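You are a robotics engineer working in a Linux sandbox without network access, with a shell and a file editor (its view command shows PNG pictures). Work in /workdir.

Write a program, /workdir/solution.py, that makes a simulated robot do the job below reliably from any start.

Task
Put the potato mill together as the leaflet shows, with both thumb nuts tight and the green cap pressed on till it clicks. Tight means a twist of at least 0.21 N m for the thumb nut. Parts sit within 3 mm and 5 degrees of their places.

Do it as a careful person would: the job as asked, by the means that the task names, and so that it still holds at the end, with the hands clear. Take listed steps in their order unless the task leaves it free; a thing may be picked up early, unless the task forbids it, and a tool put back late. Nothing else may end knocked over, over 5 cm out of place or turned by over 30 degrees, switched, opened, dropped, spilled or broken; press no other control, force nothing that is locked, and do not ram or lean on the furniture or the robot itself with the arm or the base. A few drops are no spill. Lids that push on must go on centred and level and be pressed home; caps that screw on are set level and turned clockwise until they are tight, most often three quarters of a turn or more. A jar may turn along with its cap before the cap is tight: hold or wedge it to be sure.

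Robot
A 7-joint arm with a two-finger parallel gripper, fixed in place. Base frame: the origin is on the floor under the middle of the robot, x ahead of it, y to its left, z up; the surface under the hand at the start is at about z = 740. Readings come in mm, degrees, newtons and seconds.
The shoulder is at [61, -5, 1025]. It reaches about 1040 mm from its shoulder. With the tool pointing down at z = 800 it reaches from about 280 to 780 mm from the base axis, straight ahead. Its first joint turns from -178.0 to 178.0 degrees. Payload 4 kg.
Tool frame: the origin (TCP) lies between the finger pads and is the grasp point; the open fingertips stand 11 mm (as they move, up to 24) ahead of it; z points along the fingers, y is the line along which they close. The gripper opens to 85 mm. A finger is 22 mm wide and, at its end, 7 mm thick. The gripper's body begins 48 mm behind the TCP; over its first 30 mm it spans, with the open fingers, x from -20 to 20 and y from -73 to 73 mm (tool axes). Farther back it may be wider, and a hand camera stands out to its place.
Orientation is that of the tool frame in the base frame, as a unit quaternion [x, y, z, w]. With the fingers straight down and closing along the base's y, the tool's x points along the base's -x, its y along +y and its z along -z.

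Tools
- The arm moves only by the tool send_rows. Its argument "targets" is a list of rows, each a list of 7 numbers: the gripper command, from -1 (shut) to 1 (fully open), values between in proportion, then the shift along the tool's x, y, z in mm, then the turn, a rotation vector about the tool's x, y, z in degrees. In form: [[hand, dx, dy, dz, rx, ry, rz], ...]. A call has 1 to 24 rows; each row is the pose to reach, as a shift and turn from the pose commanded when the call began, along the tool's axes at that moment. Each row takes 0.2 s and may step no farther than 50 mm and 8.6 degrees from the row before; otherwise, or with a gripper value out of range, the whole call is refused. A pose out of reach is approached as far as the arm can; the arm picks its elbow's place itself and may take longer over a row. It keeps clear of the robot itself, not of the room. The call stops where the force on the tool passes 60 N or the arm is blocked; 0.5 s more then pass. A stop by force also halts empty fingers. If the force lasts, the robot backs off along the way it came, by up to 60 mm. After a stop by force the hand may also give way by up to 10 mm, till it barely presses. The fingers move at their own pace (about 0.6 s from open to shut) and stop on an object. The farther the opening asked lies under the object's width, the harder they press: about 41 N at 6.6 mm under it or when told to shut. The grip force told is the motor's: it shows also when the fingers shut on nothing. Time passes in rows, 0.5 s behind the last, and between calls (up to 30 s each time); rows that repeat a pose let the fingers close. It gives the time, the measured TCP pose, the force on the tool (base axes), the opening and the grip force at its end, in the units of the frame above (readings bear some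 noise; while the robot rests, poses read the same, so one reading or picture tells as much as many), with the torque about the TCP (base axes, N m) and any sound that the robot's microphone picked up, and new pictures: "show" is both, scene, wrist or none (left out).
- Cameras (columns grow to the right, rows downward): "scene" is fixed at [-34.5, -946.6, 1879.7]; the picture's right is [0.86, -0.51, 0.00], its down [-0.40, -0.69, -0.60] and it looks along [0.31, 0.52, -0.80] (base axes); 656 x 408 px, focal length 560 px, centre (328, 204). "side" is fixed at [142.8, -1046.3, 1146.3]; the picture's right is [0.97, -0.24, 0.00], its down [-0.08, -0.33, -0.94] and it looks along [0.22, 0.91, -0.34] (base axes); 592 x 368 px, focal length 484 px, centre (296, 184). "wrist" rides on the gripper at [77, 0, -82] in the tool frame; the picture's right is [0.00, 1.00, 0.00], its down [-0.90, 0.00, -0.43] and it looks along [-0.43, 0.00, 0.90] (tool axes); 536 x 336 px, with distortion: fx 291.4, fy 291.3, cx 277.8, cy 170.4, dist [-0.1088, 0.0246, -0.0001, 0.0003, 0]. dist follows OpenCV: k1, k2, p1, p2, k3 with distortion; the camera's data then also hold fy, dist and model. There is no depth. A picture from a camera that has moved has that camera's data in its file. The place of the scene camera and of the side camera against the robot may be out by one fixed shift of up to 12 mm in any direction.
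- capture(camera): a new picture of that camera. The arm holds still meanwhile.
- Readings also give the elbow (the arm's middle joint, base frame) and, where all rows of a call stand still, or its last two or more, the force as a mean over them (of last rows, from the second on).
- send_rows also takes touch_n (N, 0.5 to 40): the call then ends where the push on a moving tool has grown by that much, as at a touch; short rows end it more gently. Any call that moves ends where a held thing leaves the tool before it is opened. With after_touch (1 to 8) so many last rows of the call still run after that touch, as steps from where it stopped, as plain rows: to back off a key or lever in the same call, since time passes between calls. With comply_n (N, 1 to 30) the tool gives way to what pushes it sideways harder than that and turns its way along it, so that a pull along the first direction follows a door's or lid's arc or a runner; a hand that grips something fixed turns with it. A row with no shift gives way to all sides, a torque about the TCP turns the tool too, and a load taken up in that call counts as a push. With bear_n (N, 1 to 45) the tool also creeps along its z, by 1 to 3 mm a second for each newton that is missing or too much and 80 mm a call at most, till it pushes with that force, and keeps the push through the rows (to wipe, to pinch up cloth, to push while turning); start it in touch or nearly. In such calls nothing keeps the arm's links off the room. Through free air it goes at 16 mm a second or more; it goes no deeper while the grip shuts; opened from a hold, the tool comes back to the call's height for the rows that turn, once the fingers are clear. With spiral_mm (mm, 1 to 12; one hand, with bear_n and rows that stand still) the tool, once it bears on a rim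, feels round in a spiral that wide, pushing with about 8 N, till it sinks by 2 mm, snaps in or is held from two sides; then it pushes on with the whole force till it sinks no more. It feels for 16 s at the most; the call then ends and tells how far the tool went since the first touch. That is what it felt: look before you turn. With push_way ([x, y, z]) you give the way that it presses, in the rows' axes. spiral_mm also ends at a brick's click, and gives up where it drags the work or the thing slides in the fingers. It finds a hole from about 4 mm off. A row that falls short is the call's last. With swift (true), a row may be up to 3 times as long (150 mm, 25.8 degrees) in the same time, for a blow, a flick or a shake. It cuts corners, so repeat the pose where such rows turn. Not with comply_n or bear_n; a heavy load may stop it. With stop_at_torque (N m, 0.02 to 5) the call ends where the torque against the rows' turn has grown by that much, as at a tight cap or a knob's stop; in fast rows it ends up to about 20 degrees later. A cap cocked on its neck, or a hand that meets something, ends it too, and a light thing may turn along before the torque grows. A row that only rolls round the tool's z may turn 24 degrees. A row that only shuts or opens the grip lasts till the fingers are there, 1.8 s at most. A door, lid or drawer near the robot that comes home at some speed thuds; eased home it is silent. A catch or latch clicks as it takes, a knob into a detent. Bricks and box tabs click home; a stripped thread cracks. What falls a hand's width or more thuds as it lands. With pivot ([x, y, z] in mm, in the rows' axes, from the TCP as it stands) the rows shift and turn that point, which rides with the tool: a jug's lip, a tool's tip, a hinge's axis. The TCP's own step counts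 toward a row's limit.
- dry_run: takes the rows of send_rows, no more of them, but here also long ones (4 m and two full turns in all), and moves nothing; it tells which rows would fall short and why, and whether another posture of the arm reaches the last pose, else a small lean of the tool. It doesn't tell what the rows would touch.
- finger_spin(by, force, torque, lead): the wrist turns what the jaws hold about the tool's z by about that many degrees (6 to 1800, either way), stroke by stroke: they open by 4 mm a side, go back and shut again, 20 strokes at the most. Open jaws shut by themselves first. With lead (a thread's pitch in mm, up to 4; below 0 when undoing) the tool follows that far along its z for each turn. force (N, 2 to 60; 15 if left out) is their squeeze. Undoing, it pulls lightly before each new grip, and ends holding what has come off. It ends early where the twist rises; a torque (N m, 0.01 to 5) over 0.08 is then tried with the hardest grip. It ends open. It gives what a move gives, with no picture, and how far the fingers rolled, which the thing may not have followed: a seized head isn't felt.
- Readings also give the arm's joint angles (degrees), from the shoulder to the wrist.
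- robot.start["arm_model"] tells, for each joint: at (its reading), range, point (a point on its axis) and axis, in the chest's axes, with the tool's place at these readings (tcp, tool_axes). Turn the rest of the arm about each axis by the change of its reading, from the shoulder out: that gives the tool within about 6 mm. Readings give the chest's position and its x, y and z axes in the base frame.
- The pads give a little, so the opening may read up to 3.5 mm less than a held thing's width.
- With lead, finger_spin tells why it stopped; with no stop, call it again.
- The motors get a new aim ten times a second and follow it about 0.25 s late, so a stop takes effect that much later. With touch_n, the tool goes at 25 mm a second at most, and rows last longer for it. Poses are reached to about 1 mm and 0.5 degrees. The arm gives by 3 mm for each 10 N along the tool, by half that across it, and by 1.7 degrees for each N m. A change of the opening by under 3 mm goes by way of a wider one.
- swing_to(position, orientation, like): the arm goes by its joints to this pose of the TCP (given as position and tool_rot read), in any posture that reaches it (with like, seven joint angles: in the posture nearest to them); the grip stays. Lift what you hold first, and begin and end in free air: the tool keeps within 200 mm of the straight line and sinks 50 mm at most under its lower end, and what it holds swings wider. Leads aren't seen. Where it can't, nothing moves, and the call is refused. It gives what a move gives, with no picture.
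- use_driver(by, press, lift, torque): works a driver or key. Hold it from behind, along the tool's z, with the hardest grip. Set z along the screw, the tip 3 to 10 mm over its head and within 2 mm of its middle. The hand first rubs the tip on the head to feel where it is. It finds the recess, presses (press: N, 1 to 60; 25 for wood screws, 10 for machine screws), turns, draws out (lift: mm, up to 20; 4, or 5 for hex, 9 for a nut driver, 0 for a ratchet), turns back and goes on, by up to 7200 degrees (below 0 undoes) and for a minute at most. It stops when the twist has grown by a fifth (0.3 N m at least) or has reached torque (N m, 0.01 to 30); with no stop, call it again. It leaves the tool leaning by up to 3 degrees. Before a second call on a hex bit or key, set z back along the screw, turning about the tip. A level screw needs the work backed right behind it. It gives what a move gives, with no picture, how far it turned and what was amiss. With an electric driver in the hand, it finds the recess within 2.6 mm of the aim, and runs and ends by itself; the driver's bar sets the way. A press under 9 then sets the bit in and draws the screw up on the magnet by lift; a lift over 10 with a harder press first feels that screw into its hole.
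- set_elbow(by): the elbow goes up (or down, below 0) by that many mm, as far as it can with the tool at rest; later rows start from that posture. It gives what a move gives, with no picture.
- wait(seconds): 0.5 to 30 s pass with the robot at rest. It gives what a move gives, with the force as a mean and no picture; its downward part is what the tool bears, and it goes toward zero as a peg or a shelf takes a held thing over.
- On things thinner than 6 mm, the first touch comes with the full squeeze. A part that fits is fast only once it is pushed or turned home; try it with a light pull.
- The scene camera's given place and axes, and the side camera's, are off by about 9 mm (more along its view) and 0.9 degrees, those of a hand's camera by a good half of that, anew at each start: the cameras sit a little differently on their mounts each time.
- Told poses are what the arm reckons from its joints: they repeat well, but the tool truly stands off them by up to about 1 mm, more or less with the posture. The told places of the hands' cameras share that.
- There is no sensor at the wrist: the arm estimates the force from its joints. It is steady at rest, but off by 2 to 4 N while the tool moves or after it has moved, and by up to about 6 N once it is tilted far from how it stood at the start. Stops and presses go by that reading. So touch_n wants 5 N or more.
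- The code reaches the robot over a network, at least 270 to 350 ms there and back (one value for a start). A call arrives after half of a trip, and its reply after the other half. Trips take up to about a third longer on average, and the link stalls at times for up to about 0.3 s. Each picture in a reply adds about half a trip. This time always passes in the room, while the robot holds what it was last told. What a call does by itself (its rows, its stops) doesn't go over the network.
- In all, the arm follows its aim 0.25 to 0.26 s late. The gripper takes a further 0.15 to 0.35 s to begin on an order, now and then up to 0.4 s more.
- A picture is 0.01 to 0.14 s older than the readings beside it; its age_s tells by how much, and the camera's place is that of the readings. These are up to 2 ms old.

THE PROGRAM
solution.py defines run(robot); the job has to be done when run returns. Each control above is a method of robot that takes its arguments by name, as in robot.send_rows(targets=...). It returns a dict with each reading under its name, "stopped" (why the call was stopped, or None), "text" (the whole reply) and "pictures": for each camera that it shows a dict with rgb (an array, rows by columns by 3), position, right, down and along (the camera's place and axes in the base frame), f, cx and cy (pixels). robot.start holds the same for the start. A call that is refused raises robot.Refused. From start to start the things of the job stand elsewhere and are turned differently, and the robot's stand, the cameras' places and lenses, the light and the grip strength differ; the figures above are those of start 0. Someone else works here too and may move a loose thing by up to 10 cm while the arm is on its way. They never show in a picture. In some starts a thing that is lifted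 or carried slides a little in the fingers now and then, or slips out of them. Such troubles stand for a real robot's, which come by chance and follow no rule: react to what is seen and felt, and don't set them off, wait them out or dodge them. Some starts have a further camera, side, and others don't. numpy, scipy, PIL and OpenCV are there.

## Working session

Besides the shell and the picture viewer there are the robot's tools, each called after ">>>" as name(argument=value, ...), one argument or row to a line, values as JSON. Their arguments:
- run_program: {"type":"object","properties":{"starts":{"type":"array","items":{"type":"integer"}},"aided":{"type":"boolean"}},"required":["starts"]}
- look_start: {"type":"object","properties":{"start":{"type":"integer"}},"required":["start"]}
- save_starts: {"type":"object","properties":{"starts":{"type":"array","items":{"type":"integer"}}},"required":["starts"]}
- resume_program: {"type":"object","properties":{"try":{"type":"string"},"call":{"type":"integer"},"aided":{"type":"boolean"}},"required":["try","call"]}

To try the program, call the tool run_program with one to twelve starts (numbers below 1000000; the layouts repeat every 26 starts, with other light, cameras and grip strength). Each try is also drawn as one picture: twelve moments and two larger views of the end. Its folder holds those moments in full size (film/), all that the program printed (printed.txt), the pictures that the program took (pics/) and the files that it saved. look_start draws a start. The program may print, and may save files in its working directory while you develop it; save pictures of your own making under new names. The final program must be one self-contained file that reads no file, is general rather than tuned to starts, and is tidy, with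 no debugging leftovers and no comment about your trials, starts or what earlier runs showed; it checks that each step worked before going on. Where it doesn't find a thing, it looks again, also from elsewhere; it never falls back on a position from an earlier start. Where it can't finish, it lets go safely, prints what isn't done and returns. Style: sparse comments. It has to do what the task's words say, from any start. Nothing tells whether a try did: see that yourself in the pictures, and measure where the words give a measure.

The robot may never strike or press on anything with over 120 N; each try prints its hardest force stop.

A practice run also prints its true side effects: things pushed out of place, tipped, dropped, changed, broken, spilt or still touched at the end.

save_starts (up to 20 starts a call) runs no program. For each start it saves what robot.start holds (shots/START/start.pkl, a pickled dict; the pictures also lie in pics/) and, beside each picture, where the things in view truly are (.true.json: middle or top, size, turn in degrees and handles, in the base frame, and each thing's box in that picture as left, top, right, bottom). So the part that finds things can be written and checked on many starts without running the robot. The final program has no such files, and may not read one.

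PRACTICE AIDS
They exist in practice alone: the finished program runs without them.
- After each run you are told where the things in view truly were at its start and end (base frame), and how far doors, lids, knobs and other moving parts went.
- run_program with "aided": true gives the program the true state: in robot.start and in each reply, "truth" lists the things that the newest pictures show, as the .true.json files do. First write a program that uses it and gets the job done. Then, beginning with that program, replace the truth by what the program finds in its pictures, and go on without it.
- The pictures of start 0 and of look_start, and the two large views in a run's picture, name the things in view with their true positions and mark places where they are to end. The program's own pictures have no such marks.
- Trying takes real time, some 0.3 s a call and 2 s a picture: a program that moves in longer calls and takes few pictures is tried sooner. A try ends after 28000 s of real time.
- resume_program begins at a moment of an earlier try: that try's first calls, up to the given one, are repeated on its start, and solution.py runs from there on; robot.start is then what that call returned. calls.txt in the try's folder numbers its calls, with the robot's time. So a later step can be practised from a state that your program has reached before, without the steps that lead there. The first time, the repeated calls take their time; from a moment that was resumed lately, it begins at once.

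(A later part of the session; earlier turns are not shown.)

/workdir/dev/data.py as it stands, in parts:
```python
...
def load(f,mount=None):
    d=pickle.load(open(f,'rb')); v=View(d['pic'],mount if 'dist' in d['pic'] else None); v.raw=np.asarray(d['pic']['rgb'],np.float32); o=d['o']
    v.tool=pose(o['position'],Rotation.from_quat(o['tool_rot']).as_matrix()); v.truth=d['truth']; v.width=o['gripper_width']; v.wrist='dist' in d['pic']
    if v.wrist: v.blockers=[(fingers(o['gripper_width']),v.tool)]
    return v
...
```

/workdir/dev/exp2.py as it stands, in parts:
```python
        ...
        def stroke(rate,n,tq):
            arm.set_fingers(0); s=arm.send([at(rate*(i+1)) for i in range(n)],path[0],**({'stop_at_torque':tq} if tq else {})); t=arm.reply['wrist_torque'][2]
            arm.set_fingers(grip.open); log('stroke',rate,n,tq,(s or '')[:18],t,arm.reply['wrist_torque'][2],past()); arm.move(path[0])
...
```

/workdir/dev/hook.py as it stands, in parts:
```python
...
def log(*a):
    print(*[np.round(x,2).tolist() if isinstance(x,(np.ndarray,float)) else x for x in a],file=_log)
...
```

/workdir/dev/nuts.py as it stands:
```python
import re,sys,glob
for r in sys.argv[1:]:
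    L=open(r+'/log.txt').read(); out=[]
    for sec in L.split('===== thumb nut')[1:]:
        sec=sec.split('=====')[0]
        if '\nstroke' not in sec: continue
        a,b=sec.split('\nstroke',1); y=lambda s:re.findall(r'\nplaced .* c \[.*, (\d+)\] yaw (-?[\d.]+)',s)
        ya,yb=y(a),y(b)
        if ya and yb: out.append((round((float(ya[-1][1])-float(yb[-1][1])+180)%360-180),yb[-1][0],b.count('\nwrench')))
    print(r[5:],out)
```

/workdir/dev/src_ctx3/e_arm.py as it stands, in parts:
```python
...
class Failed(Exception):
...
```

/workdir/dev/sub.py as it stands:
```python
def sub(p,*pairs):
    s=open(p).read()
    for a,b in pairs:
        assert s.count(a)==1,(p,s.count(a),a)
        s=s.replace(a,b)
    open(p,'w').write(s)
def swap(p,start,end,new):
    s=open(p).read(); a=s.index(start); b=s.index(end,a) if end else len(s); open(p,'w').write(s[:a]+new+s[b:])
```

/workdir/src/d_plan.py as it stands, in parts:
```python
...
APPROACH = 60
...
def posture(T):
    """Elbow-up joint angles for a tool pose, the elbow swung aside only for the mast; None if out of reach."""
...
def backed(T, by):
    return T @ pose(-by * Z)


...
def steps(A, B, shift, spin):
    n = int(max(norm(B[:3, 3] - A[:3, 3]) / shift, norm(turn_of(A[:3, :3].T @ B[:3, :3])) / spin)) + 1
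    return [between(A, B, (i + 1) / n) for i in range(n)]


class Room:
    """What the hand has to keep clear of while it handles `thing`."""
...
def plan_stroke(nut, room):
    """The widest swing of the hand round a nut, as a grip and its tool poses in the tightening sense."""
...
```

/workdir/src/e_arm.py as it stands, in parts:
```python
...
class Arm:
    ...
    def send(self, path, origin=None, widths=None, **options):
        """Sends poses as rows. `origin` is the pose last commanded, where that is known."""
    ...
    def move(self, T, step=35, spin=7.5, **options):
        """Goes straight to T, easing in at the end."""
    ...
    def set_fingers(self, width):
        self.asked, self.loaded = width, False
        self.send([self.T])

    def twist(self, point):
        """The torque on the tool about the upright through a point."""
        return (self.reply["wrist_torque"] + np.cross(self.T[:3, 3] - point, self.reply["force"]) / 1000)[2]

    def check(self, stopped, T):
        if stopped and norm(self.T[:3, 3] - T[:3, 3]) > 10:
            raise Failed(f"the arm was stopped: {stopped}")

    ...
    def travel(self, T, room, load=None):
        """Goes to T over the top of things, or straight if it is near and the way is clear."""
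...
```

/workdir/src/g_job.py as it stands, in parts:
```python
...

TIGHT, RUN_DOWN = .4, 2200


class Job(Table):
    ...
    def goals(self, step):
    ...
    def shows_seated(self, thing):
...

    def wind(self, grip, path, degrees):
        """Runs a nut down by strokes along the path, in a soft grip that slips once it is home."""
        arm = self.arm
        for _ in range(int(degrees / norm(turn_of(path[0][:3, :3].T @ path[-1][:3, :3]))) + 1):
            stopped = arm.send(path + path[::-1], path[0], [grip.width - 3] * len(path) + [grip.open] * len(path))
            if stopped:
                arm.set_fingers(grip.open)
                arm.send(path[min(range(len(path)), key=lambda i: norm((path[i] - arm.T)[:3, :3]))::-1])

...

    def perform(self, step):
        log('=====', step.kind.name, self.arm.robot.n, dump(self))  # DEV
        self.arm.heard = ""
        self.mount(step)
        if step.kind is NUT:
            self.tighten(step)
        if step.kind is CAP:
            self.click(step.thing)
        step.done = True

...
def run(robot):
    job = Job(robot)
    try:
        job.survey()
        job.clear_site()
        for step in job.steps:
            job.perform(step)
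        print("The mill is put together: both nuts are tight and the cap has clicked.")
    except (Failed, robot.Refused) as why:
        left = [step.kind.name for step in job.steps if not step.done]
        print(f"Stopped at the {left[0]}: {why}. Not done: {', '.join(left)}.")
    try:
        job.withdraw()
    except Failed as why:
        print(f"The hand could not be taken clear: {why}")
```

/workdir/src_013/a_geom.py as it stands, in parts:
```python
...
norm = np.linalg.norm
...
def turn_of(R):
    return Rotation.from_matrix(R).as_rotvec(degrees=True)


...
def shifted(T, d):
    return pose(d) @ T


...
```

```bash
cd /workdir && grep -v '^  #' runs/017_start10/log.txt | grep -v "^in hand\|^mate" | cut -c1-120; python - <<'EOF'
import pickle,glob
for r in ('013_start10','017_start10'):
    last=None
    for p in sorted(glob.glob(f'/workdir/runs/{r}/p*.pkl')):
        for t in pickle.load(open(p,'rb'))['truth'] or []:
            if t['name']=='leaflet' and (t['centre'],t['yaw'])!=last: last=(t['centre'],t['yaw']); print(r,p[-9:],last)
EOF
```

```text
restored /workdir/runs/013_start10/state0356.pkl
plan [('thumb nut', 0, 3)] 0
pick thumb nut lean 0.0 cost 3.18 support 0.84 moved 0.65 TRUE-est [-0.5, 1.5, -0.5] c [533, 344, 747] yaw -111.0/-75 ti
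width 29.6 29
down left 0.96 rise 12.0 [-0.21, 0.13] [-1.4, 0.4, 4.3]
placed 0.9 [0.27, 0.23, 0.0] TRUE-est [-0.6, 2.4, 1.0] c [282, 506, 905] yaw 173.0/-151 tilt 0/0.2
t0 173.0
wind 0 (178, 904.0)
wind 1 (-5, 904.0)
wind 2 (170, 903.0)
wind 3 (-16, 902.0)
wind 4 (151, 902.0)
wind 5 (-31, 901.0)
wind 6 (146, 901.0)
wind 7 (-39, 900.0)
wind 8 (136, 899.0)
wind 9 (-51, 899.0)
wind 10 (119, 898.0)
wind 11 (-61, 898.0)
wind 12 (11, 897.0)
wind 13 (13, 897.0)
A 0 lag -0.15 tq 0.03 w 43.2 0.0 (13, 897.0)
A 4 lag -0.18 tq 0.04 w 43.2 0.0 (13, 897.0)
A 8 lag -0.1 tq -0.13 w 43.2 0.1 (13, 897.0)
A 12 lag -0.19 tq -0.07 w 43.2 0.0 (13, 897.0)
A 6 lag 0.04 tq 0.14 w 43.2 0.0 (13, 897.0)
A 0 lag 0.07 tq 0.05 w 43.2 0.0 (13, 897.0)
A 0 lag -0.04 tq 0.02 w 29.6 22.8 (13, 897.0)
A 2 lag 0.07 tq 0.17 w 29.6 22.4 (13, 897.0)
A 4 lag -0.04 tq 0.05 w 29.6 23.0 (13, 897.0)
A 8 lag -0.1 tq -0.03 w 29.2 22.7 (13, 897.0)
A 12 lag 0.38 tq 0.09 w 29.2 22.4 (15, 897.0)
A 16 lag 0.61 tq 0.23 w 29.2 22.9 (17, 897.0)
A 20 lag 0.44 tq 0.12 w 29.6 22.4 (19, 897.0)
A 24 lag 0.44 tq 0.3 w 29.6 22.8 (20, 897.0)
A 28 lag 0.09 tq 0.12 w 30.0 23.1 (20, 897.0)
A 32 lag 0.09 tq 0.22 w 30.0 23.0 (20, 897.0)
A 36 lag -0.02 tq 0.16 w 29.6 22.7 (20, 897.0)
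A 40 lag 0.01 tq 0.13 w 29.6 22.9 (20, 897.0)
A 44 lag -0.12 tq 0.05 w 29.2 22.8 (20, 897.0)
A 48 lag 0.35 tq 0.12 w 29.2 22.9 (20, 897.0)
A 52 lag 0.59 tq 0.32 w 29.6 22.8 (21, 897.0)
A 56 lag 0.2 tq 0.13 w 29.6 22.9 (21, 897.0)
A 60 lag 0.22 tq 0.21 w 30.0 22.7 (21, 897.0)
A 60 lag 0.22 tq 0.04 w 43.2 0.1 (21, 897.0)
stroke 1.7 22 0.4  0.22 0.11 (22, 897.0)
stroke 1.7 22 0.3 stopped in row 13: 0.01 0.05 (22, 897.0)
stroke 4 22 0.4  0.1 -0.09 (23, 897.0)
stroke 8 11 0.4  0.23 0.1 (23, 897.0)
stroke 8 11 0  0.12 0.02 (24, 897.0)
stroke 16 11 0  0.05 -0.04 (24, 897.0)
stroke 1.7 22 0.3  -0.02 -0.15 (25, 897.0)
stroke 1.7 22 0.25 stopped in row 17: 0.15 0.09 (25, 897.0)
plan [('thumb nut', 0, 4)] 0
pick thumb nut lean 0.0 cost 3.6 support 0.85 moved 0.68 TRUE-est [-1.5, 0.9, -0.5] c [507, 281, 747] yaw 155.0/-75 tilt
width 29.6 29
down left 0.44 rise 12.0 [-0.08, 0.03] [-0.6, -0.9, 0.1]
placed 0.9 [0.29, 0.15, 0.0] TRUE-est [-0.4, 1.7, 1.4] c [100, 460, 905] yaw 77.0/-151 tilt 0/0.2
t0 77.0
wind 0 (176, 904.0)
wind 1 (-12, 904.0)
wind 2 (158, 903.0)
wind 3 (-24, 902.0)
wind 4 (153, 902.0)
wind 5 (-31, 901.0)
wind 6 (143, 901.0)
wind 7 (-51, 900.0)
wind 8 (127, 899.0)
wind 9 (-55, 899.0)
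wind 10 (122, 898.0)
wind 11 (-62, 898.0)
wind 12 (10, 897.0)
wind 13 (14, 897.0)
stroke 1.7 22 0.4  0.23 -0.04 (19, 897.0)
stroke 1.7 22 0.4 stopped in row 7:  0.17 0.14 (19, 897.0)
stroke 1.7 22 0.35  0.23 0.01 (20, 897.0)
stroke 1.7 22 0.3 stopped in row 7:  -0.02 -0.03 (20, 897.0)
stroke 4 22 0.4 stopped in row 4:  0.0 0.0 (20, 897.0)
stroke 4 22 0.4 stopped in row 19: 0.08 0.09 (21, 897.0)
stroke 4 22 0.3  -0.04 -0.14 (22, 897.0)
stroke 8 11 0.4  0.17 -0.01 (22, 897.0)
stroke 8 11 0.3  0.01 -0.05 (22, 897.0)
stroke 16 11 0  0.13 -0.08 (23, 897.0)
013_start10 p0004.pkl ([183.0, 729.0, 873.0], 2.0)
013_start10 p0078.pkl ([182.0, 760.0, 873.0], -3.0)
013_start10 p0087.pkl ([184.0, 768.0, 873.0], -5.0)
013_start10 p0121.pkl ([186.0, 773.0, 873.0], -6.0)
013_start10 p0128.pkl ([186.0, 776.0, 873.0], -6.0)
017_start10 p0010.pkl ([187.0, 776.0, 873.0], -7.0)
```

```bash
cd /workdir
cat > /tmp/e.py <<'EOF'
import sys; sys.path.insert(0,'dev')
from sub import *
swap('src/g_job.py','    def wind(self, grip, path, degrees):','    def perform(self, step):','''    def rewind(self, grip, path):
        self.arm.set_fingers(grip.open)
        self.arm.send(path[min(range(len(path)), key=lambda i: norm((path[i] - self.arm.T)[:3, :3]))::-1])

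    def wind(self, grip, path, degrees):
        """Runs a nut down by strokes along the path, in a soft grip that slips once it is home."""
        for _ in range(int(degrees / norm(turn_of(path[0][:3, :3].T @ path[-1][:3, :3]))) + 1):
            if self.arm.send(path + path[::-1], path[0], [grip.width - 3] * len(path) + [grip.open] * len(path)):
                self.rewind(grip, path)

    def wrench(self, grip, path, torque):
        """One slow stroke in the hardest grip; returns whether the nut took that torque."""
        self.arm.set_fingers(0)
        rows = [T for A, B in zip(path, path[1:]) for T in steps(A, B, 20, 4.1)]
        stopped = self.arm.send(rows[:22], path[0], stop_at_torque=torque)
        log('wrench', torque, (stopped or '')[:30], self.arm.reply['wrist_torque'][2], self.arm.reply['gripper_force'])  # DEV
        self.rewind(grip, path)
        return "torque" in (stopped or "")

    def snug(self, grip, path):
        """Tightens a nut that is home. A weak grip slips before FIRM, yet each of its strokes gains a little."""
        taken = 0
        for _ in range(14):
            taken += self.wrench(grip, path, FIRM)
            if taken == 3:
                return True
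        return sum(self.wrench(grip, path, TIGHT) for _ in range(4)) >= 2

    def tighten(self, step):
        arm, nut = self.arm, step.thing
        nut.T = self.goals(step)[0]
        grip, path = plan_stroke(nut, Room(self.things, nut))
        log('stroke', grip.lean, len(path), posture(path[0]), posture(path[-1]))  # DEV
        for degrees in (RUN_DOWN, 700, RUN_DOWN):
            arm.set_fingers(grip.open)
            arm.travel(backed(path[0], 45), Room(self.things))
            if arm.move(shifted(path[0], 5 * Z), 5, touch_n=10):
                raise Failed("the fingers met something")
            arm.move(path[0], 2, touch_n=10)
            self.wind(grip, path, degrees)
            tight = self.snug(grip, path)
            arm.move(backed(arm.T, APPROACH), 12)
            if self.shows_seated(nut) and tight:
                return
        raise Failed("it is not tight on the bridge")

''')
sub('src/g_job.py',('TIGHT, RUN_DOWN = .4, 2200\n','''# Degrees that run a nut down, and twists (N m): one that shows it to be tight, and one beyond which it is not driven.
RUN_DOWN, TIGHT, FIRM = 2250, .24, .48
'''),
('    except (Failed, robot.Refused) as why:\n','    except Exception as why:\n'))
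swap('src/e_arm.py','    def twist(self, point):','    def check(self, stopped, T):','')
EOF
python /tmp/e.py; ./build.sh dev/hook.py dev/world.py dev/run_dev.py; grep -n "^DROP" dev/run_dev.py
```

```text
1730 solution.py
48:DROP={4:('cream sleeve','thumb nut','cap','crank'),7:('thumb nut','cap','crank','brass collar'),8:('spindle','sieve disc','thumb nut','cap'),15:('bowl','hopper','bridge','spindle')}
```

>>> run_program(
  starts=[2,3,5,9,10,11,17,18,19,21,22,25],
  aided=true,
)

```text
start 2: the program ran to its end; ended at 1267 s after 518 calls; force stops 0; side effects: none; picture: runs/018_start2/film.png
truly, at the start (base frame, mm): mill base middle [565.0, 458.0, 821.0], turned -97.0 degrees; catch bowl middle [384.0, 765.0, 766.0], turned -84.0 degrees; mill hopper middle [572.0, 761.0, 766.0], turned -68.0 degrees; sieve disc middle [370.0, 285.0, 749.0], turned -53.0 degrees; paddle spindle middle [400.0, 556.0, 753.0], turned 177.0 degrees; brass collar middle [594.0, 44.0, 752.0], turned 61.0 degrees; black sleeve middle [820.0, 185.0, 770.0], turned -60.0 degrees; cream sleeve middle [546.0, 123.0, 776.0], turned 139.0 degrees; black sleeve middle [344.0, 81.0, 770.0], turned -15.0 degrees; cream sleeve middle [691.0, 209.0, 766.0], turned -24.0 degrees; bridge bar middle [396.0, 485.0, 746.0], turned -67.0 degrees; mill crank middle [438.0, 132.0, 765.0], turned -128.0 degrees; thumb nut middle [347.0, 128.0, 747.0], turned -106.0 degrees; thumb nut middle [307.0, 37.0, 747.0], turned 7.0 degrees; end cap middle [304.0, 502.0, 749.0], turned 21.0 degrees; parts stand middle [567.0, 196.0, 756.0], turned -92.0 degrees
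truly, at the end (base frame, mm): mill base middle [565.0, 458.0, 821.0], turned -97.0 degrees; catch bowl middle [565.0, 458.0, 784.0], turned -136.0 degrees; mill hopper middle [565.0, 458.0, 844.0], turned -97.0 degrees; sieve disc middle [565.0, 458.0, 831.0], turned -31.0 degrees; paddle spindle middle [565.0, 458.0, 872.0], turned 83.0 degrees; brass collar middle [564.0, 458.0, 865.0], turned 114.0 degrees; black sleeve middle [554.0, 364.0, 788.0], turned -48.0 degrees; cream sleeve middle [553.0, 365.0, 852.0], turned -168.0 degrees; black sleeve middle [576.0, 551.0, 788.0], turned 143.0 degrees; cream sleeve middle [576.0, 551.0, 852.0], turned -16.0 degrees; bridge bar middle [565.0, 457.0, 884.0], turned -97.0 degrees; mill crank middle [564.0, 456.0, 919.0], turned -97.0 degrees; thumb nut middle [553.0, 364.0, 897.0], turned 126.0 degrees; thumb nut middle [576.0, 551.0, 897.0], turned -161.0 degrees; end cap middle [565.0, 457.0, 918.0], turned 15.0 degrees; leaflet middle [809.0, 455.0, 873.0], turned -90.0 degrees
bridge: the grip missed it
thumb nut: it slipped out of the fingers
done

start 3: the program ran to its end; ended at 1469 s after 617 calls; force stops 0; side effects: none; picture: runs/018_start3/film.png
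truly, at the start (base frame, mm): mill base middle [262.0, 555.0, 821.0], turned -96.0 degrees; catch bowl middle [-82.0, 358.0, 766.0], turned 165.0 degrees; mill hopper middle [-152.0, 588.0, 766.0], turned -178.0 degrees; sieve disc middle [378.0, 352.0, 749.0], turned 59.0 degrees; paddle spindle middle [80.0, 583.0, 788.0], turned -95.0 degrees; brass collar middle [582.0, 415.0, 752.0], turned -33.0 degrees; black sleeve middle [250.0, 375.0, 770.0], turned -157.0 degrees; cream sleeve middle [461.0, 576.0, 776.0], turned 17.0 degrees; black sleeve middle [381.0, 677.0, 770.0], turned -124.0 degrees; cream sleeve middle [512.0, 660.0, 766.0], turned -159.0 degrees; bridge bar middle [113.0, 394.0, 746.0], turned 70.0 degrees; mill crank middle [509.0, 353.0, 765.0], turned 105.0 degrees; thumb nut middle [480.0, 453.0, 747.0], turned -177.0 degrees; thumb nut middle [599.0, 352.0, 747.0], turned 97.0 degrees; end cap middle [27.0, 473.0, 749.0], turned 67.0 degrees; leaflet middle [242.0, 808.0, 873.0], turned 0.0 degrees
truly, at the end (base frame, mm): mill base middle [262.0, 555.0, 821.0], turned -96.0 degrees; catch bowl middle [264.0, 555.0, 784.0], turned 115.0 degrees; mill hopper middle [262.0, 554.0, 844.0], turned 84.0 degrees; sieve disc middle [262.0, 554.0, 831.0], turned 92.0 degrees; paddle spindle middle [261.0, 555.0, 872.0], turned -95.0 degrees; brass collar middle [261.0, 555.0, 865.0], turned -19.0 degrees; black sleeve middle [252.0, 461.0, 788.0], turned -134.0 degrees; cream sleeve middle [272.0, 647.0, 852.0], turned -1.0 degrees; black sleeve middle [272.0, 648.0, 788.0], turned -135.0 degrees; cream sleeve middle [252.0, 461.0, 852.0], turned -119.0 degrees; bridge bar middle [262.0, 555.0, 884.0], turned 84.0 degrees; mill crank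 middle [261.0, 558.0, 919.0], turned 85.0 degrees; thumb nut middle [272.0, 648.0, 897.0], turned 135.0 degrees; thumb nut middle [252.0, 461.0, 897.0], turned 68.0 degrees; end cap middle [261.0, 557.0, 918.0], turned 62.0 degrees; parts stand middle [462.0, 565.0, 756.0], turned 0.0 degrees
thumb nut: the grip missed it
cap: it does not show in its place
failed it was not found

start 5: the program ran to its end; ended at 1508 s after 618 calls; force stops 2, the hardest at 62 N; side effects: none; picture: runs/018_start5/film.png
truly, at the start (base frame, mm): mill base middle [142.0, 549.0, 821.0], turned 179.0 degrees; catch bowl middle [-110.0, 440.0, 766.0], turned -9.0 degrees; mill hopper middle [-148.0, 687.0, 766.0], turned -118.0 degrees; sieve disc middle [395.0, 380.0, 749.0], turned 0.0 degrees; paddle spindle middle [299.0, 300.0, 788.0], turned -177.0 degrees; brass collar middle [554.0, 391.0, 752.0], turned -65.0 degrees; black sleeve middle [128.0, 325.0, 770.0], turned -8.0 degrees; cream sleeve middle [342.0, 606.0, 776.0], turned -14.0 degrees; black sleeve middle [476.0, 696.0, 770.0], turned -4.0 degrees; cream sleeve middle [595.0, 433.0, 766.0], turned -173.0 degrees; bridge bar middle [207.0, 407.0, 746.0], turned -15.0 degrees; mill crank middle [440.0, 470.0, 765.0], turned -17.0 degrees; thumb nut middle [485.0, 359.0, 747.0], turned -100.0 degrees; thumb nut middle [560.0, 480.0, 747.0], turned -176.0 degrees; end cap middle [176.0, 653.0, 749.0], turned 158.0 degrees
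truly, at the end (base frame, mm): mill base middle [357.0, 515.0, 821.0], turned 179.0 degrees; catch bowl middle [358.0, 515.0, 784.0], turned -101.0 degrees; mill hopper middle [357.0, 516.0, 844.0], turned 179.0 degrees; sieve disc middle [359.0, 516.0, 831.0], turned 44.0 degrees; paddle spindle middle [359.0, 516.0, 872.0], turned 178.0 degrees; brass collar middle [359.0, 516.0, 865.0], turned -80.0 degrees; black sleeve middle [452.0, 514.0, 788.0], turned 1.0 degrees; cream sleeve middle [452.0, 513.0, 852.0], turned -57.0 degrees; black sleeve middle [263.0, 517.0, 788.0], turned 99.0 degrees; cream sleeve middle [264.0, 517.0, 852.0], turned -85.0 degrees; bridge bar middle [358.0, 516.0, 884.0], turned 179.0 degrees; mill crank middle [527.0, 454.0, 765.0], turned -39.0 degrees; thumb nut middle [451.0, 514.0, 897.0], turned 164.0 degrees; thumb nut middle [263.0, 517.0, 897.0], turned -103.0 degrees; end cap middle [323.0, 436.0, 749.0], turned 173.0 degrees; parts stand middle [577.0, 581.0, 756.0], turned 3.0 degrees
crank: the arm was stopped: stopped in row 5: the force on the tool passed its limit at 60 N (the readings are from after the stop); the commanded pose is now the measured one
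crank: it is not where it was
crank: its place is not where it was
crank: the fingers met something
crank: it is not where it was
crank: its place is not where it was
crank: it is not where it was
crank: the fingers met something
crank: the fingers met something
crank: its place is not where it was
crank: it is not where it was
crank: the fingers met something
failed it would not go into its place

start 9: the program ran to its end; ended at 1337 s after 535 calls; force stops 0; side effects: none; picture: runs/018_start9/film.png
truly, at the start (base frame, mm): mill base middle [112.0, 601.0, 821.0], turned -5.0 degrees; catch bowl middle [-161.0, 396.0, 766.0], turned 110.0 degrees; mill hopper middle [-164.0, 578.0, 766.0], turned 2.0 degrees; sieve disc middle [370.0, 400.0, 749.0], turned 0.0 degrees; paddle spindle middle [540.0, 509.0, 788.0], turned -153.0 degrees; brass collar middle [146.0, 719.0, 752.0], turned 69.0 degrees; black sleeve middle [289.0, 531.0, 770.0], turned -164.0 degrees; cream sleeve middle [431.0, 556.0, 766.0], turned -66.0 degrees; black sleeve middle [514.0, 770.0, 770.0], turned -128.0 degrees; cream sleeve middle [371.0, 668.0, 776.0], turned 43.0 degrees; bridge bar middle [65.0, 422.0, 746.0], turned -27.0 degrees; mill crank middle [403.0, 514.0, 765.0], turned 2.0 degrees; thumb nut middle [205.0, 433.0, 747.0], turned -115.0 degrees; thumb nut middle [280.0, 407.0, 747.0], turned 49.0 degrees; end cap middle [278.0, 470.0, 749.0], turned -40.0 degrees
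truly, at the end (base frame, mm): mill base middle [112.0, 600.0, 821.0], turned -5.0 degrees; catch bowl middle [113.0, 598.0, 784.0], turned 16.0 degrees; mill hopper middle [112.0, 600.0, 844.0], turned -5.0 degrees; sieve disc middle [112.0, 600.0, 831.0], turned 41.0 degrees; paddle spindle middle [112.0, 600.0, 872.0], turned 175.0 degrees; brass collar middle [112.0, 599.0, 865.0], turned 79.0 degrees; black sleeve middle [18.0, 608.0, 788.0], turned -124.0 degrees; cream sleeve middle [19.0, 608.0, 852.0], turned -10.0 degrees; black sleeve middle [205.0, 591.0, 788.0], turned -43.0 degrees; cream sleeve middle [206.0, 591.0, 852.0], turned -21.0 degrees; bridge bar middle [112.0, 600.0, 884.0], turned 175.0 degrees; mill crank middle [111.0, 599.0, 919.0], turned 177.0 degrees; thumb nut middle [206.0, 592.0, 897.0], turned 143.0 degrees; thumb nut middle [18.0, 608.0, 897.0], turned 113.0 degrees; end cap middle [111.0, 600.0, 918.0], turned -26.0 degrees; leaflet middle [118.0, 866.0, 873.0], turned 0.0 degrees
cap: it is not where it was
done

start 10: the program ran to its end; ended at 1466 s after 584 calls; force stops 0; side effects: none; picture: runs/018_start10/film.png
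truly, at the start (base frame, mm): mill base middle [191.0, 483.0, 821.0], turned 14.0 degrees; catch bowl middle [-108.0, 314.0, 766.0], turned 118.0 degrees; mill hopper middle [-147.0, 645.0, 766.0], turned -94.0 degrees; sieve disc middle [393.0, 303.0, 749.0], turned -13.0 degrees; paddle spindle middle [319.0, 423.0, 749.0], turned -71.0 degrees; brass collar middle [622.0, 470.0, 752.0], turned -131.0 degrees; black sleeve middle [325.0, 596.0, 749.0], turned 92.0 degrees; cream sleeve middle [434.0, 466.0, 776.0], turned 178.0 degrees; black sleeve middle [264.0, 276.0, 770.0], turned 121.0 degrees; cream sleeve middle [542.0, 471.0, 776.0], turned 170.0 degrees; bridge bar middle [136.0, 336.0, 746.0], turned -178.0 degrees; mill crank middle [507.0, 417.0, 765.0], turned 5.0 degrees; thumb nut middle [507.0, 281.0, 747.0], turned 155.0 degrees; thumb nut middle [533.0, 344.0, 747.0], turned -111.0 degrees; end cap middle [-161.0, 484.0, 749.0], turned -73.0 degrees; leaflet middle [183.0, 729.0, 873.0], turned 2.0 degrees
truly, at the end (base frame, mm): mill base middle [191.0, 482.0, 821.0], turned 14.0 degrees; catch bowl middle [191.0, 482.0, 784.0], turned 12.0 degrees; mill hopper middle [191.0, 483.0, 844.0], turned -166.0 degrees; sieve disc middle [191.0, 483.0, 831.0], turned 46.0 degrees; paddle spindle middle [191.0, 483.0, 872.0], turned -167.0 degrees; brass collar middle [191.0, 483.0, 865.0], turned -104.0 degrees; black sleeve middle [99.0, 460.0, 788.0], turned 96.0 degrees; cream sleeve middle [99.0, 461.0, 852.0], turned 116.0 degrees; black sleeve middle [283.0, 505.0, 788.0], turned 136.0 degrees; cream sleeve middle [281.0, 505.0, 852.0], turned 124.0 degrees; bridge bar middle [190.0, 483.0, 884.0], turned -166.0 degrees; mill crank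 middle [192.0, 483.0, 919.0], turned 13.0 degrees; thumb nut middle [99.0, 460.0, 897.0], turned 47.0 degrees; thumb nut middle [282.0, 505.0, 897.0], turned 143.0 degrees; end cap middle [191.0, 484.0, 918.0], turned -4.0 degrees; leaflet middle [183.0, 729.0, 873.0], turned 2.0 degrees
done

start 11: the program ran to its end; ended at 821 s after 382 calls; force stops 0; side effects: none; picture: runs/018_start11/film.png
truly, at the start (base frame, mm): mill base middle [411.0, -164.0, 821.0], turned -89.0 degrees; catch bowl middle [283.0, 118.0, 766.0], turned -176.0 degrees; mill hopper middle [490.0, 105.0, 766.0], turned -98.0 degrees; sieve disc middle [291.0, -562.0, 749.0], turned -129.0 degrees; paddle spindle middle [352.0, -428.0, 788.0], turned -127.0 degrees; brass collar middle [567.0, -273.0, 752.0], turned -47.0 degrees; black sleeve middle [448.0, -327.0, 780.0], turned -148.0 degrees; cream sleeve middle [233.0, -189.0, 766.0], turned 11.0 degrees; black sleeve middle [577.0, -382.0, 770.0], turned 153.0 degrees; cream sleeve middle [451.0, -547.0, 749.0], turned -9.0 degrees; bridge bar middle [296.0, -156.0, 746.0], turned -84.0 degrees; mill crank middle [238.0, -422.0, 765.0], turned 127.0 degrees; thumb nut middle [216.0, -248.0, 747.0], turned 14.0 degrees; thumb nut middle [627.0, -395.0, 747.0], turned -108.0 degrees; end cap middle [318.0, 9.0, 749.0], turned 4.0 degrees; parts stand middle [477.0, -415.0, 756.0], turned -90.0 degrees
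truly, at the end (base frame, mm): mill base middle [411.0, -164.0, 821.0], turned -89.0 degrees; catch bowl middle [410.0, -163.0, 784.0], turned 140.0 degrees; mill hopper middle [411.0, -163.0, 844.0], turned -89.0 degrees; sieve disc middle [411.0, -164.0, 831.0], turned -83.0 degrees; paddle spindle middle [411.0, -163.0, 873.0], turned -90.0 degrees; brass collar middle [411.0, -163.0, 865.0], turned -50.0 degrees; black sleeve middle [413.0, -258.0, 788.0], turned -84.0 degrees; cream sleeve middle [410.0, -70.0, 852.0], turned -16.0 degrees; black sleeve middle [410.0, -70.0, 788.0], turned -178.0 degrees; cream sleeve middle [412.0, -258.0, 852.0], turned -83.0 degrees; bridge bar middle [411.0, -164.0, 883.0], turned 71.0 degrees; mill crank middle [238.0, -422.0, 765.0], turned 127.0 degrees; thumb nut middle [216.0, -248.0, 747.0], turned 14.0 degrees; thumb nut middle [627.0, -395.0, 747.0], turned -108.0 degrees; end cap middle [318.0, 9.0, 749.0], turned 4.0 degrees
bridge: it slipped out of the fingers
failed it was not found

start 17: the program ran to its end; ended at 1388 s after 551 calls; force stops 0; side effects: none; picture: runs/018_start17/film.png
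truly, at the start (base frame, mm): mill base middle [173.0, 654.0, 821.0], turned -178.0 degrees; catch bowl middle [-150.0, 471.0, 766.0], turned -77.0 degrees; mill hopper middle [-185.0, 664.0, 766.0], turned -1.0 degrees; sieve disc middle [318.0, 428.0, 749.0], turned 2.0 degrees; paddle spindle middle [216.0, 394.0, 788.0], turned 137.0 degrees; brass collar middle [493.0, 504.0, 752.0], turned -48.0 degrees; black sleeve middle [464.0, 724.0, 770.0], turned -19.0 degrees; cream sleeve middle [522.0, 451.0, 766.0], turned 60.0 degrees; black sleeve middle [435.0, 506.0, 770.0], turned 24.0 degrees; cream sleeve middle [474.0, 429.0, 766.0], turned 135.0 degrees; bridge bar middle [60.0, 467.0, 746.0], turned 32.0 degrees; mill crank middle [330.0, 514.0, 765.0], turned 6.0 degrees; thumb nut middle [421.0, 432.0, 747.0], turned 120.0 degrees; thumb nut middle [450.0, 362.0, 747.0], turned -46.0 degrees; end cap middle [-2.0, 689.0, 749.0], turned 84.0 degrees
truly, at the end (base frame, mm): mill base middle [173.0, 654.0, 821.0], turned -178.0 degrees; catch bowl middle [173.0, 653.0, 784.0], turned 180.0 degrees; mill hopper middle [173.0, 655.0, 844.0], turned 2.0 degrees; sieve disc middle [173.0, 655.0, 831.0], turned 36.0 degrees; paddle spindle middle [174.0, 655.0, 872.0], turned -175.0 degrees; brass collar middle [173.0, 655.0, 865.0], turned -13.0 degrees; black sleeve middle [79.0, 650.0, 788.0], turned -6.0 degrees; cream sleeve middle [79.0, 651.0, 852.0], turned -125.0 degrees; black sleeve middle [267.0, 658.0, 788.0], turned 98.0 degrees; cream sleeve middle [267.0, 658.0, 852.0], turned 91.0 degrees; bridge bar middle [173.0, 655.0, 884.0], turned 2.0 degrees; mill crank middle [175.0, 655.0, 919.0], turned 5.0 degrees; thumb nut middle [267.0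, 658.0, 897.0], turned 75.0 degrees; thumb nut middle [79.0, 651.0, 897.0], turned -168.0 degrees; end cap middle [174.0, 655.0, 918.0], turned 156.0 degrees; leaflet middle [152.0, 865.0, 873.0], turned 1.0 degrees
cream sleeve: it slipped out of the fingers
done

start 18: the program ran to its end; ended at 1284 s after 610 calls; force stops 9, the hardest at 73 N; side effects: pm stand tipped; pm stand on the floor; picture: runs/018_start18/film.png
truly, at the start (base frame, mm): mill base middle [139.0, 469.0, 821.0], turned -9.0 degrees; catch bowl middle [-136.0, 349.0, 766.0], turned -38.0 degrees; mill hopper middle [-199.0, 586.0, 766.0], turned -81.0 degrees; sieve disc middle [430.0, 285.0, 749.0], turned 127.0 degrees; paddle spindle middle [435.0, 718.0, 788.0], turned -166.0 degrees; brass collar middle [297.0, 371.0, 752.0], turned 112.0 degrees; black sleeve middle [359.0, 606.0, 749.0], turned -176.0 degrees; cream sleeve middle [449.0, 379.0, 766.0], turned -33.0 degrees; black sleeve middle [465.0, 664.0, 770.0], turned 94.0 degrees; cream sleeve middle [507.0, 497.0, 776.0], turned 173.0 degrees; bridge bar middle [136.0, 318.0, 746.0], turned 4.0 degrees; mill crank middle [552.0, 363.0, 765.0], turned 74.0 degrees; thumb nut middle [139.0, 255.0, 747.0], turned 31.0 degrees; thumb nut middle [522.0, 621.0, 747.0], turned 146.0 degrees; end cap middle [-67.0, 544.0, 749.0], turned 140.0 degrees; parts stand middle [421.0, 510.0, 756.0], turned 3.0 degrees
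truly, at the end (base frame, mm): mill base middle [380.0, 600.0, 821.0], turned -43.0 degrees; catch bowl middle [381.0, 601.0, 784.0], turned -22.0 degrees; mill hopper middle [379.0, 600.0, 844.0], turned -43.0 degrees; sieve disc middle [379.0, 601.0, 831.0], turned 145.0 degrees; paddle spindle middle [380.0, 601.0, 873.0], turned -60.0 degrees; brass collar middle [380.0, 601.0, 865.0], turned 144.0 degrees; black sleeve middle [449.0, 536.0, 788.0], turned -168.0 degrees; cream sleeve middle [311.0, 664.0, 852.0], turned 46.0 degrees; black sleeve middle [311.0, 664.0, 788.0], turned 65.0 degrees; cream sleeve middle [449.0, 536.0, 852.0], turned 92.0 degrees; bridge bar middle [380.0, 600.0, 884.0], turned -43.0 degrees; mill crank middle [552.0, 363.0, 765.0], turned 74.0 degrees; thumb nut middle [311.0, 664.0, 897.0], turned 59.0 degrees; thumb nut middle [523.0, 620.0, 747.0], turned 148.0 degrees; end cap middle [-67.0, 544.0, 749.0], turned 140.0 degrees
thumb nut: the fingers met something
thumb nut: the fingers met something
thumb nut: the fingers met something
thumb nut: the fingers met something
thumb nut: the fingers met something
thumb nut: the fingers met something
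thumb nut: the fingers met something
thumb nut: its place is not where it was
thumb nut: the fingers met something
thumb nut: its place is not where it was
thumb nut: the fingers met something
thumb nut: the fingers met something
failed it would not go into its place

start 19: the program ran to its end; ended at 1530 s after 534 calls; force stops 0; side effects: pm crank on the floor; picture: runs/018_start19/film.png
truly, at the start (base frame, mm): mill base middle [196.0, 533.0, 821.0], turned -4.0 degrees; catch bowl middle [-111.0, 379.0, 766.0], turned 122.0 degrees; mill hopper middle [-162.0, 620.0, 766.0], turned 136.0 degrees; sieve disc middle [425.0, 392.0, 749.0], turned -4.0 degrees; paddle spindle middle [465.0, 532.0, 798.0], turned -111.0 degrees; brass collar middle [370.0, 472.0, 752.0], turned -164.0 degrees; black sleeve middle [170.0, 682.0, 770.0], turned -94.0 degrees; cream sleeve middle [572.0, 428.0, 766.0], turned -105.0 degrees; black sleeve middle [300.0, 669.0, 770.0], turned -14.0 degrees; cream sleeve middle [621.0, 400.0, 766.0], turned 49.0 degrees; bridge bar middle [135.0, 389.0, 746.0], turned -18.0 degrees; mill crank middle [629.0, 553.0, 765.0], turned 93.0 degrees; thumb nut middle [522.0, 413.0, 747.0], turned -155.0 degrees; thumb nut middle [316.0, 335.0, 747.0], turned -1.0 degrees; end cap middle [81.0, 310.0, 749.0], turned -113.0 degrees
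truly, at the end (base frame, mm): mill base middle [447.0, 444.0, 821.0], turned 6.0 degrees; catch bowl middle [449.0, 443.0, 784.0], turned 22.0 degrees; mill hopper middle [448.0, 444.0, 844.0], turned 6.0 degrees; sieve disc middle [449.0, 445.0, 831.0], turned 46.0 degrees; paddle spindle middle [448.0, 445.0, 873.0], turned -110.0 degrees; brass collar middle [448.0, 445.0, 865.0], turned 164.0 degrees; black sleeve middle [541.0, 454.0, 788.0], turned -58.0 degrees; cream sleeve middle [354.0, 434.0, 852.0], turned -97.0 degrees; black sleeve middle [354.0, 435.0, 788.0], turned 15.0 degrees; cream sleeve middle [541.0, 453.0, 852.0], turned -46.0 degrees; bridge bar middle [447.0, 445.0, 884.0], turned -174.0 degrees; mill crank middle [812.0, 568.0, 25.0], turned 64.0 degrees; thumb nut middle [587.0, 389.0, 747.0], turned -137.0 degrees; thumb nut middle [354.0, 435.0, 897.0], turned -62.0 degrees; end cap middle [81.0, 310.0, 749.0], turned -113.0 degrees
black sleeve: it slipped out of the fingers
thumb nut: it is not where it was
thumb nut: it is not where it was
thumb nut: the fingers met something
thumb nut: it is not where it was
thumb nut: the fingers met something
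thumb nut: the fingers met something
thumb nut: the fingers met something
thumb nut: the fingers met something
thumb nut: the fingers met something
thumb nut: the fingers met something
thumb nut: the fingers met something
thumb nut: it is not where it was
failed it would not go into its place

start 21: the program ran to its end; ended at 945 s after 406 calls; force stops 0; side effects: none; picture: runs/018_start21/film.png
truly, at the start (base frame, mm): mill base middle [-13.0, 529.0, 821.0], turned 4.0 degrees; catch bowl middle [-173.0, 347.0, 766.0], turned -13.0 degrees; mill hopper middle [-294.0, 554.0, 766.0], turned -98.0 degrees; sieve disc middle [255.0, 362.0, 749.0], turned -6.0 degrees; paddle spindle middle [380.0, 685.0, 788.0], turned -63.0 degrees; brass collar middle [153.0, 614.0, 752.0], turned -135.0 degrees; black sleeve middle [311.0, 491.0, 780.0], turned -149.0 degrees; cream sleeve middle [269.0, 443.0, 766.0], turned 145.0 degrees; black sleeve middle [293.0, 245.0, 770.0], turned 180.0 degrees; cream sleeve middle [465.0, 511.0, 766.0], turned -142.0 degrees; bridge bar middle [53.0, 360.0, 746.0], turned 3.0 degrees; mill crank middle [371.0, 356.0, 765.0], turned -67.0 degrees; thumb nut middle [306.0, 656.0, 747.0], turned -163.0 degrees; thumb nut middle [205.0, 272.0, 747.0], turned -91.0 degrees; end cap middle [55.0, 415.0, 749.0], turned 152.0 degrees
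truly, at the end (base frame, mm): mill base middle [-13.0, 528.0, 821.0], turned 4.0 degrees; catch bowl middle [-13.0, 529.0, 784.0], turned 37.0 degrees; mill hopper middle [-13.0, 528.0, 844.0], turned -176.0 degrees; sieve disc middle [-14.0, 529.0, 831.0], turned 28.0 degrees; paddle spindle middle [-12.0, 529.0, 872.0], turned 1.0 degrees; brass collar middle [-13.0, 529.0, 865.0], turned -43.0 degrees; black sleeve middle [81.0, 535.0, 788.0], turned -109.0 degrees; cream sleeve middle [80.0, 535.0, 852.0], turned 104.0 degrees; black sleeve middle [-107.0, 521.0, 788.0], turned -99.0 degrees; cream sleeve middle [-106.0, 521.0, 852.0], turned -78.0 degrees; bridge bar middle [-13.0, 528.0, 884.0], turned -176.0 degrees; mill crank middle [-11.0, 529.0, 919.0], turned -2.0 degrees; thumb nut middle [-107.0, 521.0, 897.0], turned -10.0 degrees; thumb nut middle [81.0, 535.0, 897.0], turned -143.0 degrees; end cap middle [-11.0, 529.0, 918.0], turned -107.0 degrees; leaflet middle [45.0, 759.0, 873.0], turned 0.0 degrees
done

start 22: the program ran to its end; ended at 1383 s after 545 calls; force stops 0; side effects: none; picture: runs/018_start22/film.png
truly, at the start (base frame, mm): mill base middle [120.0, 490.0, 821.0], turned -91.0 degrees; catch bowl middle [-36.0, 422.0, 766.0], turned 80.0 degrees; mill hopper middle [-154.0, 646.0, 766.0], turned -14.0 degrees; sieve disc middle [529.0, 332.0, 749.0], turned -3.0 degrees; paddle spindle middle [315.0, 315.0, 788.0], turned 100.0 degrees; brass collar middle [504.0, 419.0, 752.0], turned -124.0 degrees; black sleeve middle [269.0, 385.0, 770.0], turned 178.0 degrees; cream sleeve middle [357.0, 395.0, 766.0], turned -2.0 degrees; black sleeve middle [454.0, 352.0, 770.0], turned 171.0 degrees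; cream sleeve middle [405.0, 270.0, 766.0], turned 2.0 degrees; bridge bar middle [160.0, 330.0, 746.0], turned -1.0 degrees; mill crank middle [571.0, 645.0, 765.0], turned -154.0 degrees; thumb nut middle [205.0, 271.0, 747.0], turned -47.0 degrees; thumb nut middle [627.0, 557.0, 747.0], turned 129.0 degrees; end cap middle [266.0, 432.0, 749.0], turned -157.0 degrees; leaflet middle [224.0, 760.0, 873.0], turned 2.0 degrees
truly, at the end (base frame, mm): mill base middle [120.0, 490.0, 821.0], turned -91.0 degrees; catch bowl middle [121.0, 490.0, 784.0], turned 35.0 degrees; mill hopper middle [121.0, 490.0, 844.0], turned -91.0 degrees; sieve disc middle [121.0, 491.0, 831.0], turned 53.0 degrees; paddle spindle middle [121.0, 490.0, 872.0], turned 88.0 degrees; brass collar middle [121.0, 490.0, 865.0], turned -110.0 degrees; black sleeve middle [118.0, 396.0, 788.0], turned -162.0 degrees; cream sleeve middle [121.0, 583.0, 852.0], turned 9.0 degrees; black sleeve middle [121.0, 584.0, 788.0], turned -155.0 degrees; cream sleeve middle [118.0, 396.0, 852.0], turned -13.0 degrees; bridge bar middle [120.0, 489.0, 884.0], turned 89.0 degrees; mill crank middle [231.0, 553.0, 760.0], turned 179.0 degrees; thumb nut middle [122.0, 584.0, 897.0], turned -42.0 degrees; thumb nut middle [119.0, 396.0, 897.0], turned 133.0 degrees; end cap middle [266.0, 432.0, 749.0], turned -157.0 degrees; leaflet middle [224.0, 760.0, 873.0], turned 2.0 degrees
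sieve disc: it slipped out of the fingers
crank: it does not go on
crank: it slipped out of the fingers
failed it was not found

start 25: the program ran to its end; ended at 533 s after 210 calls; force stops 0; side effects: none; picture: runs/018_start25/film.png
truly, at the start (base frame, mm): mill base middle [142.0, 507.0, 821.0], turned 9.0 degrees; catch bowl middle [-166.0, 355.0, 766.0], turned -100.0 degrees; mill hopper middle [-155.0, 540.0, 766.0], turned 10.0 degrees; sieve disc middle [327.0, 316.0, 749.0], turned -24.0 degrees; paddle spindle middle [486.0, 690.0, 788.0], turned 32.0 degrees; brass collar middle [215.0, 308.0, 752.0], turned -17.0 degrees; black sleeve middle [551.0, 383.0, 770.0], turned 50.0 degrees; cream sleeve middle [194.0, 635.0, 766.0], turned 87.0 degrees; black sleeve middle [402.0, 651.0, 770.0], turned -38.0 degrees; cream sleeve middle [240.0, 382.0, 766.0], turned 8.0 degrees; bridge bar middle [60.0, 338.0, 746.0], turned 4.0 degrees; mill crank middle [493.0, 272.0, 765.0], turned 173.0 degrees; thumb nut middle [483.0, 382.0, 747.0], turned -49.0 degrees; thumb nut middle [360.0, 428.0, 747.0], turned -10.0 degrees; end cap middle [16.0, 284.0, 749.0], turned 161.0 degrees
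truly, at the end (base frame, mm): mill base middle [142.0, 507.0, 821.0], turned 9.0 degrees; catch bowl middle [-98.0, 380.0, 766.0], turned -79.0 degrees; mill hopper middle [-155.0, 540.0, 766.0], turned 10.0 degrees; sieve disc middle [327.0, 316.0, 749.0], turned -24.0 degrees; paddle spindle middle [486.0, 690.0, 788.0], turned 32.0 degrees; brass collar middle [215.0, 308.0, 752.0], turned -17.0 degrees; black sleeve middle [235.0, 522.0, 788.0], turned 73.0 degrees; cream sleeve middle [194.0, 635.0, 766.0], turned 87.0 degrees; black sleeve middle [49.0, 492.0, 788.0], turned -3.0 degrees; cream sleeve middle [240.0, 382.0, 766.0], turned 8.0 degrees; bridge bar middle [60.0, 338.0, 746.0], turned 4.0 degrees; mill crank middle [493.0, 272.0, 765.0], turned 173.0 degrees; thumb nut middle [483.0, 382.0, 747.0], turned -49.0 degrees; thumb nut middle [360.0, 428.0, 747.0], turned -10.0 degrees; end cap middle [16.0, 284.0, 749.0], turned 161.0 degrees
bowl: it slipped out of the fingers
failed it was not found
```

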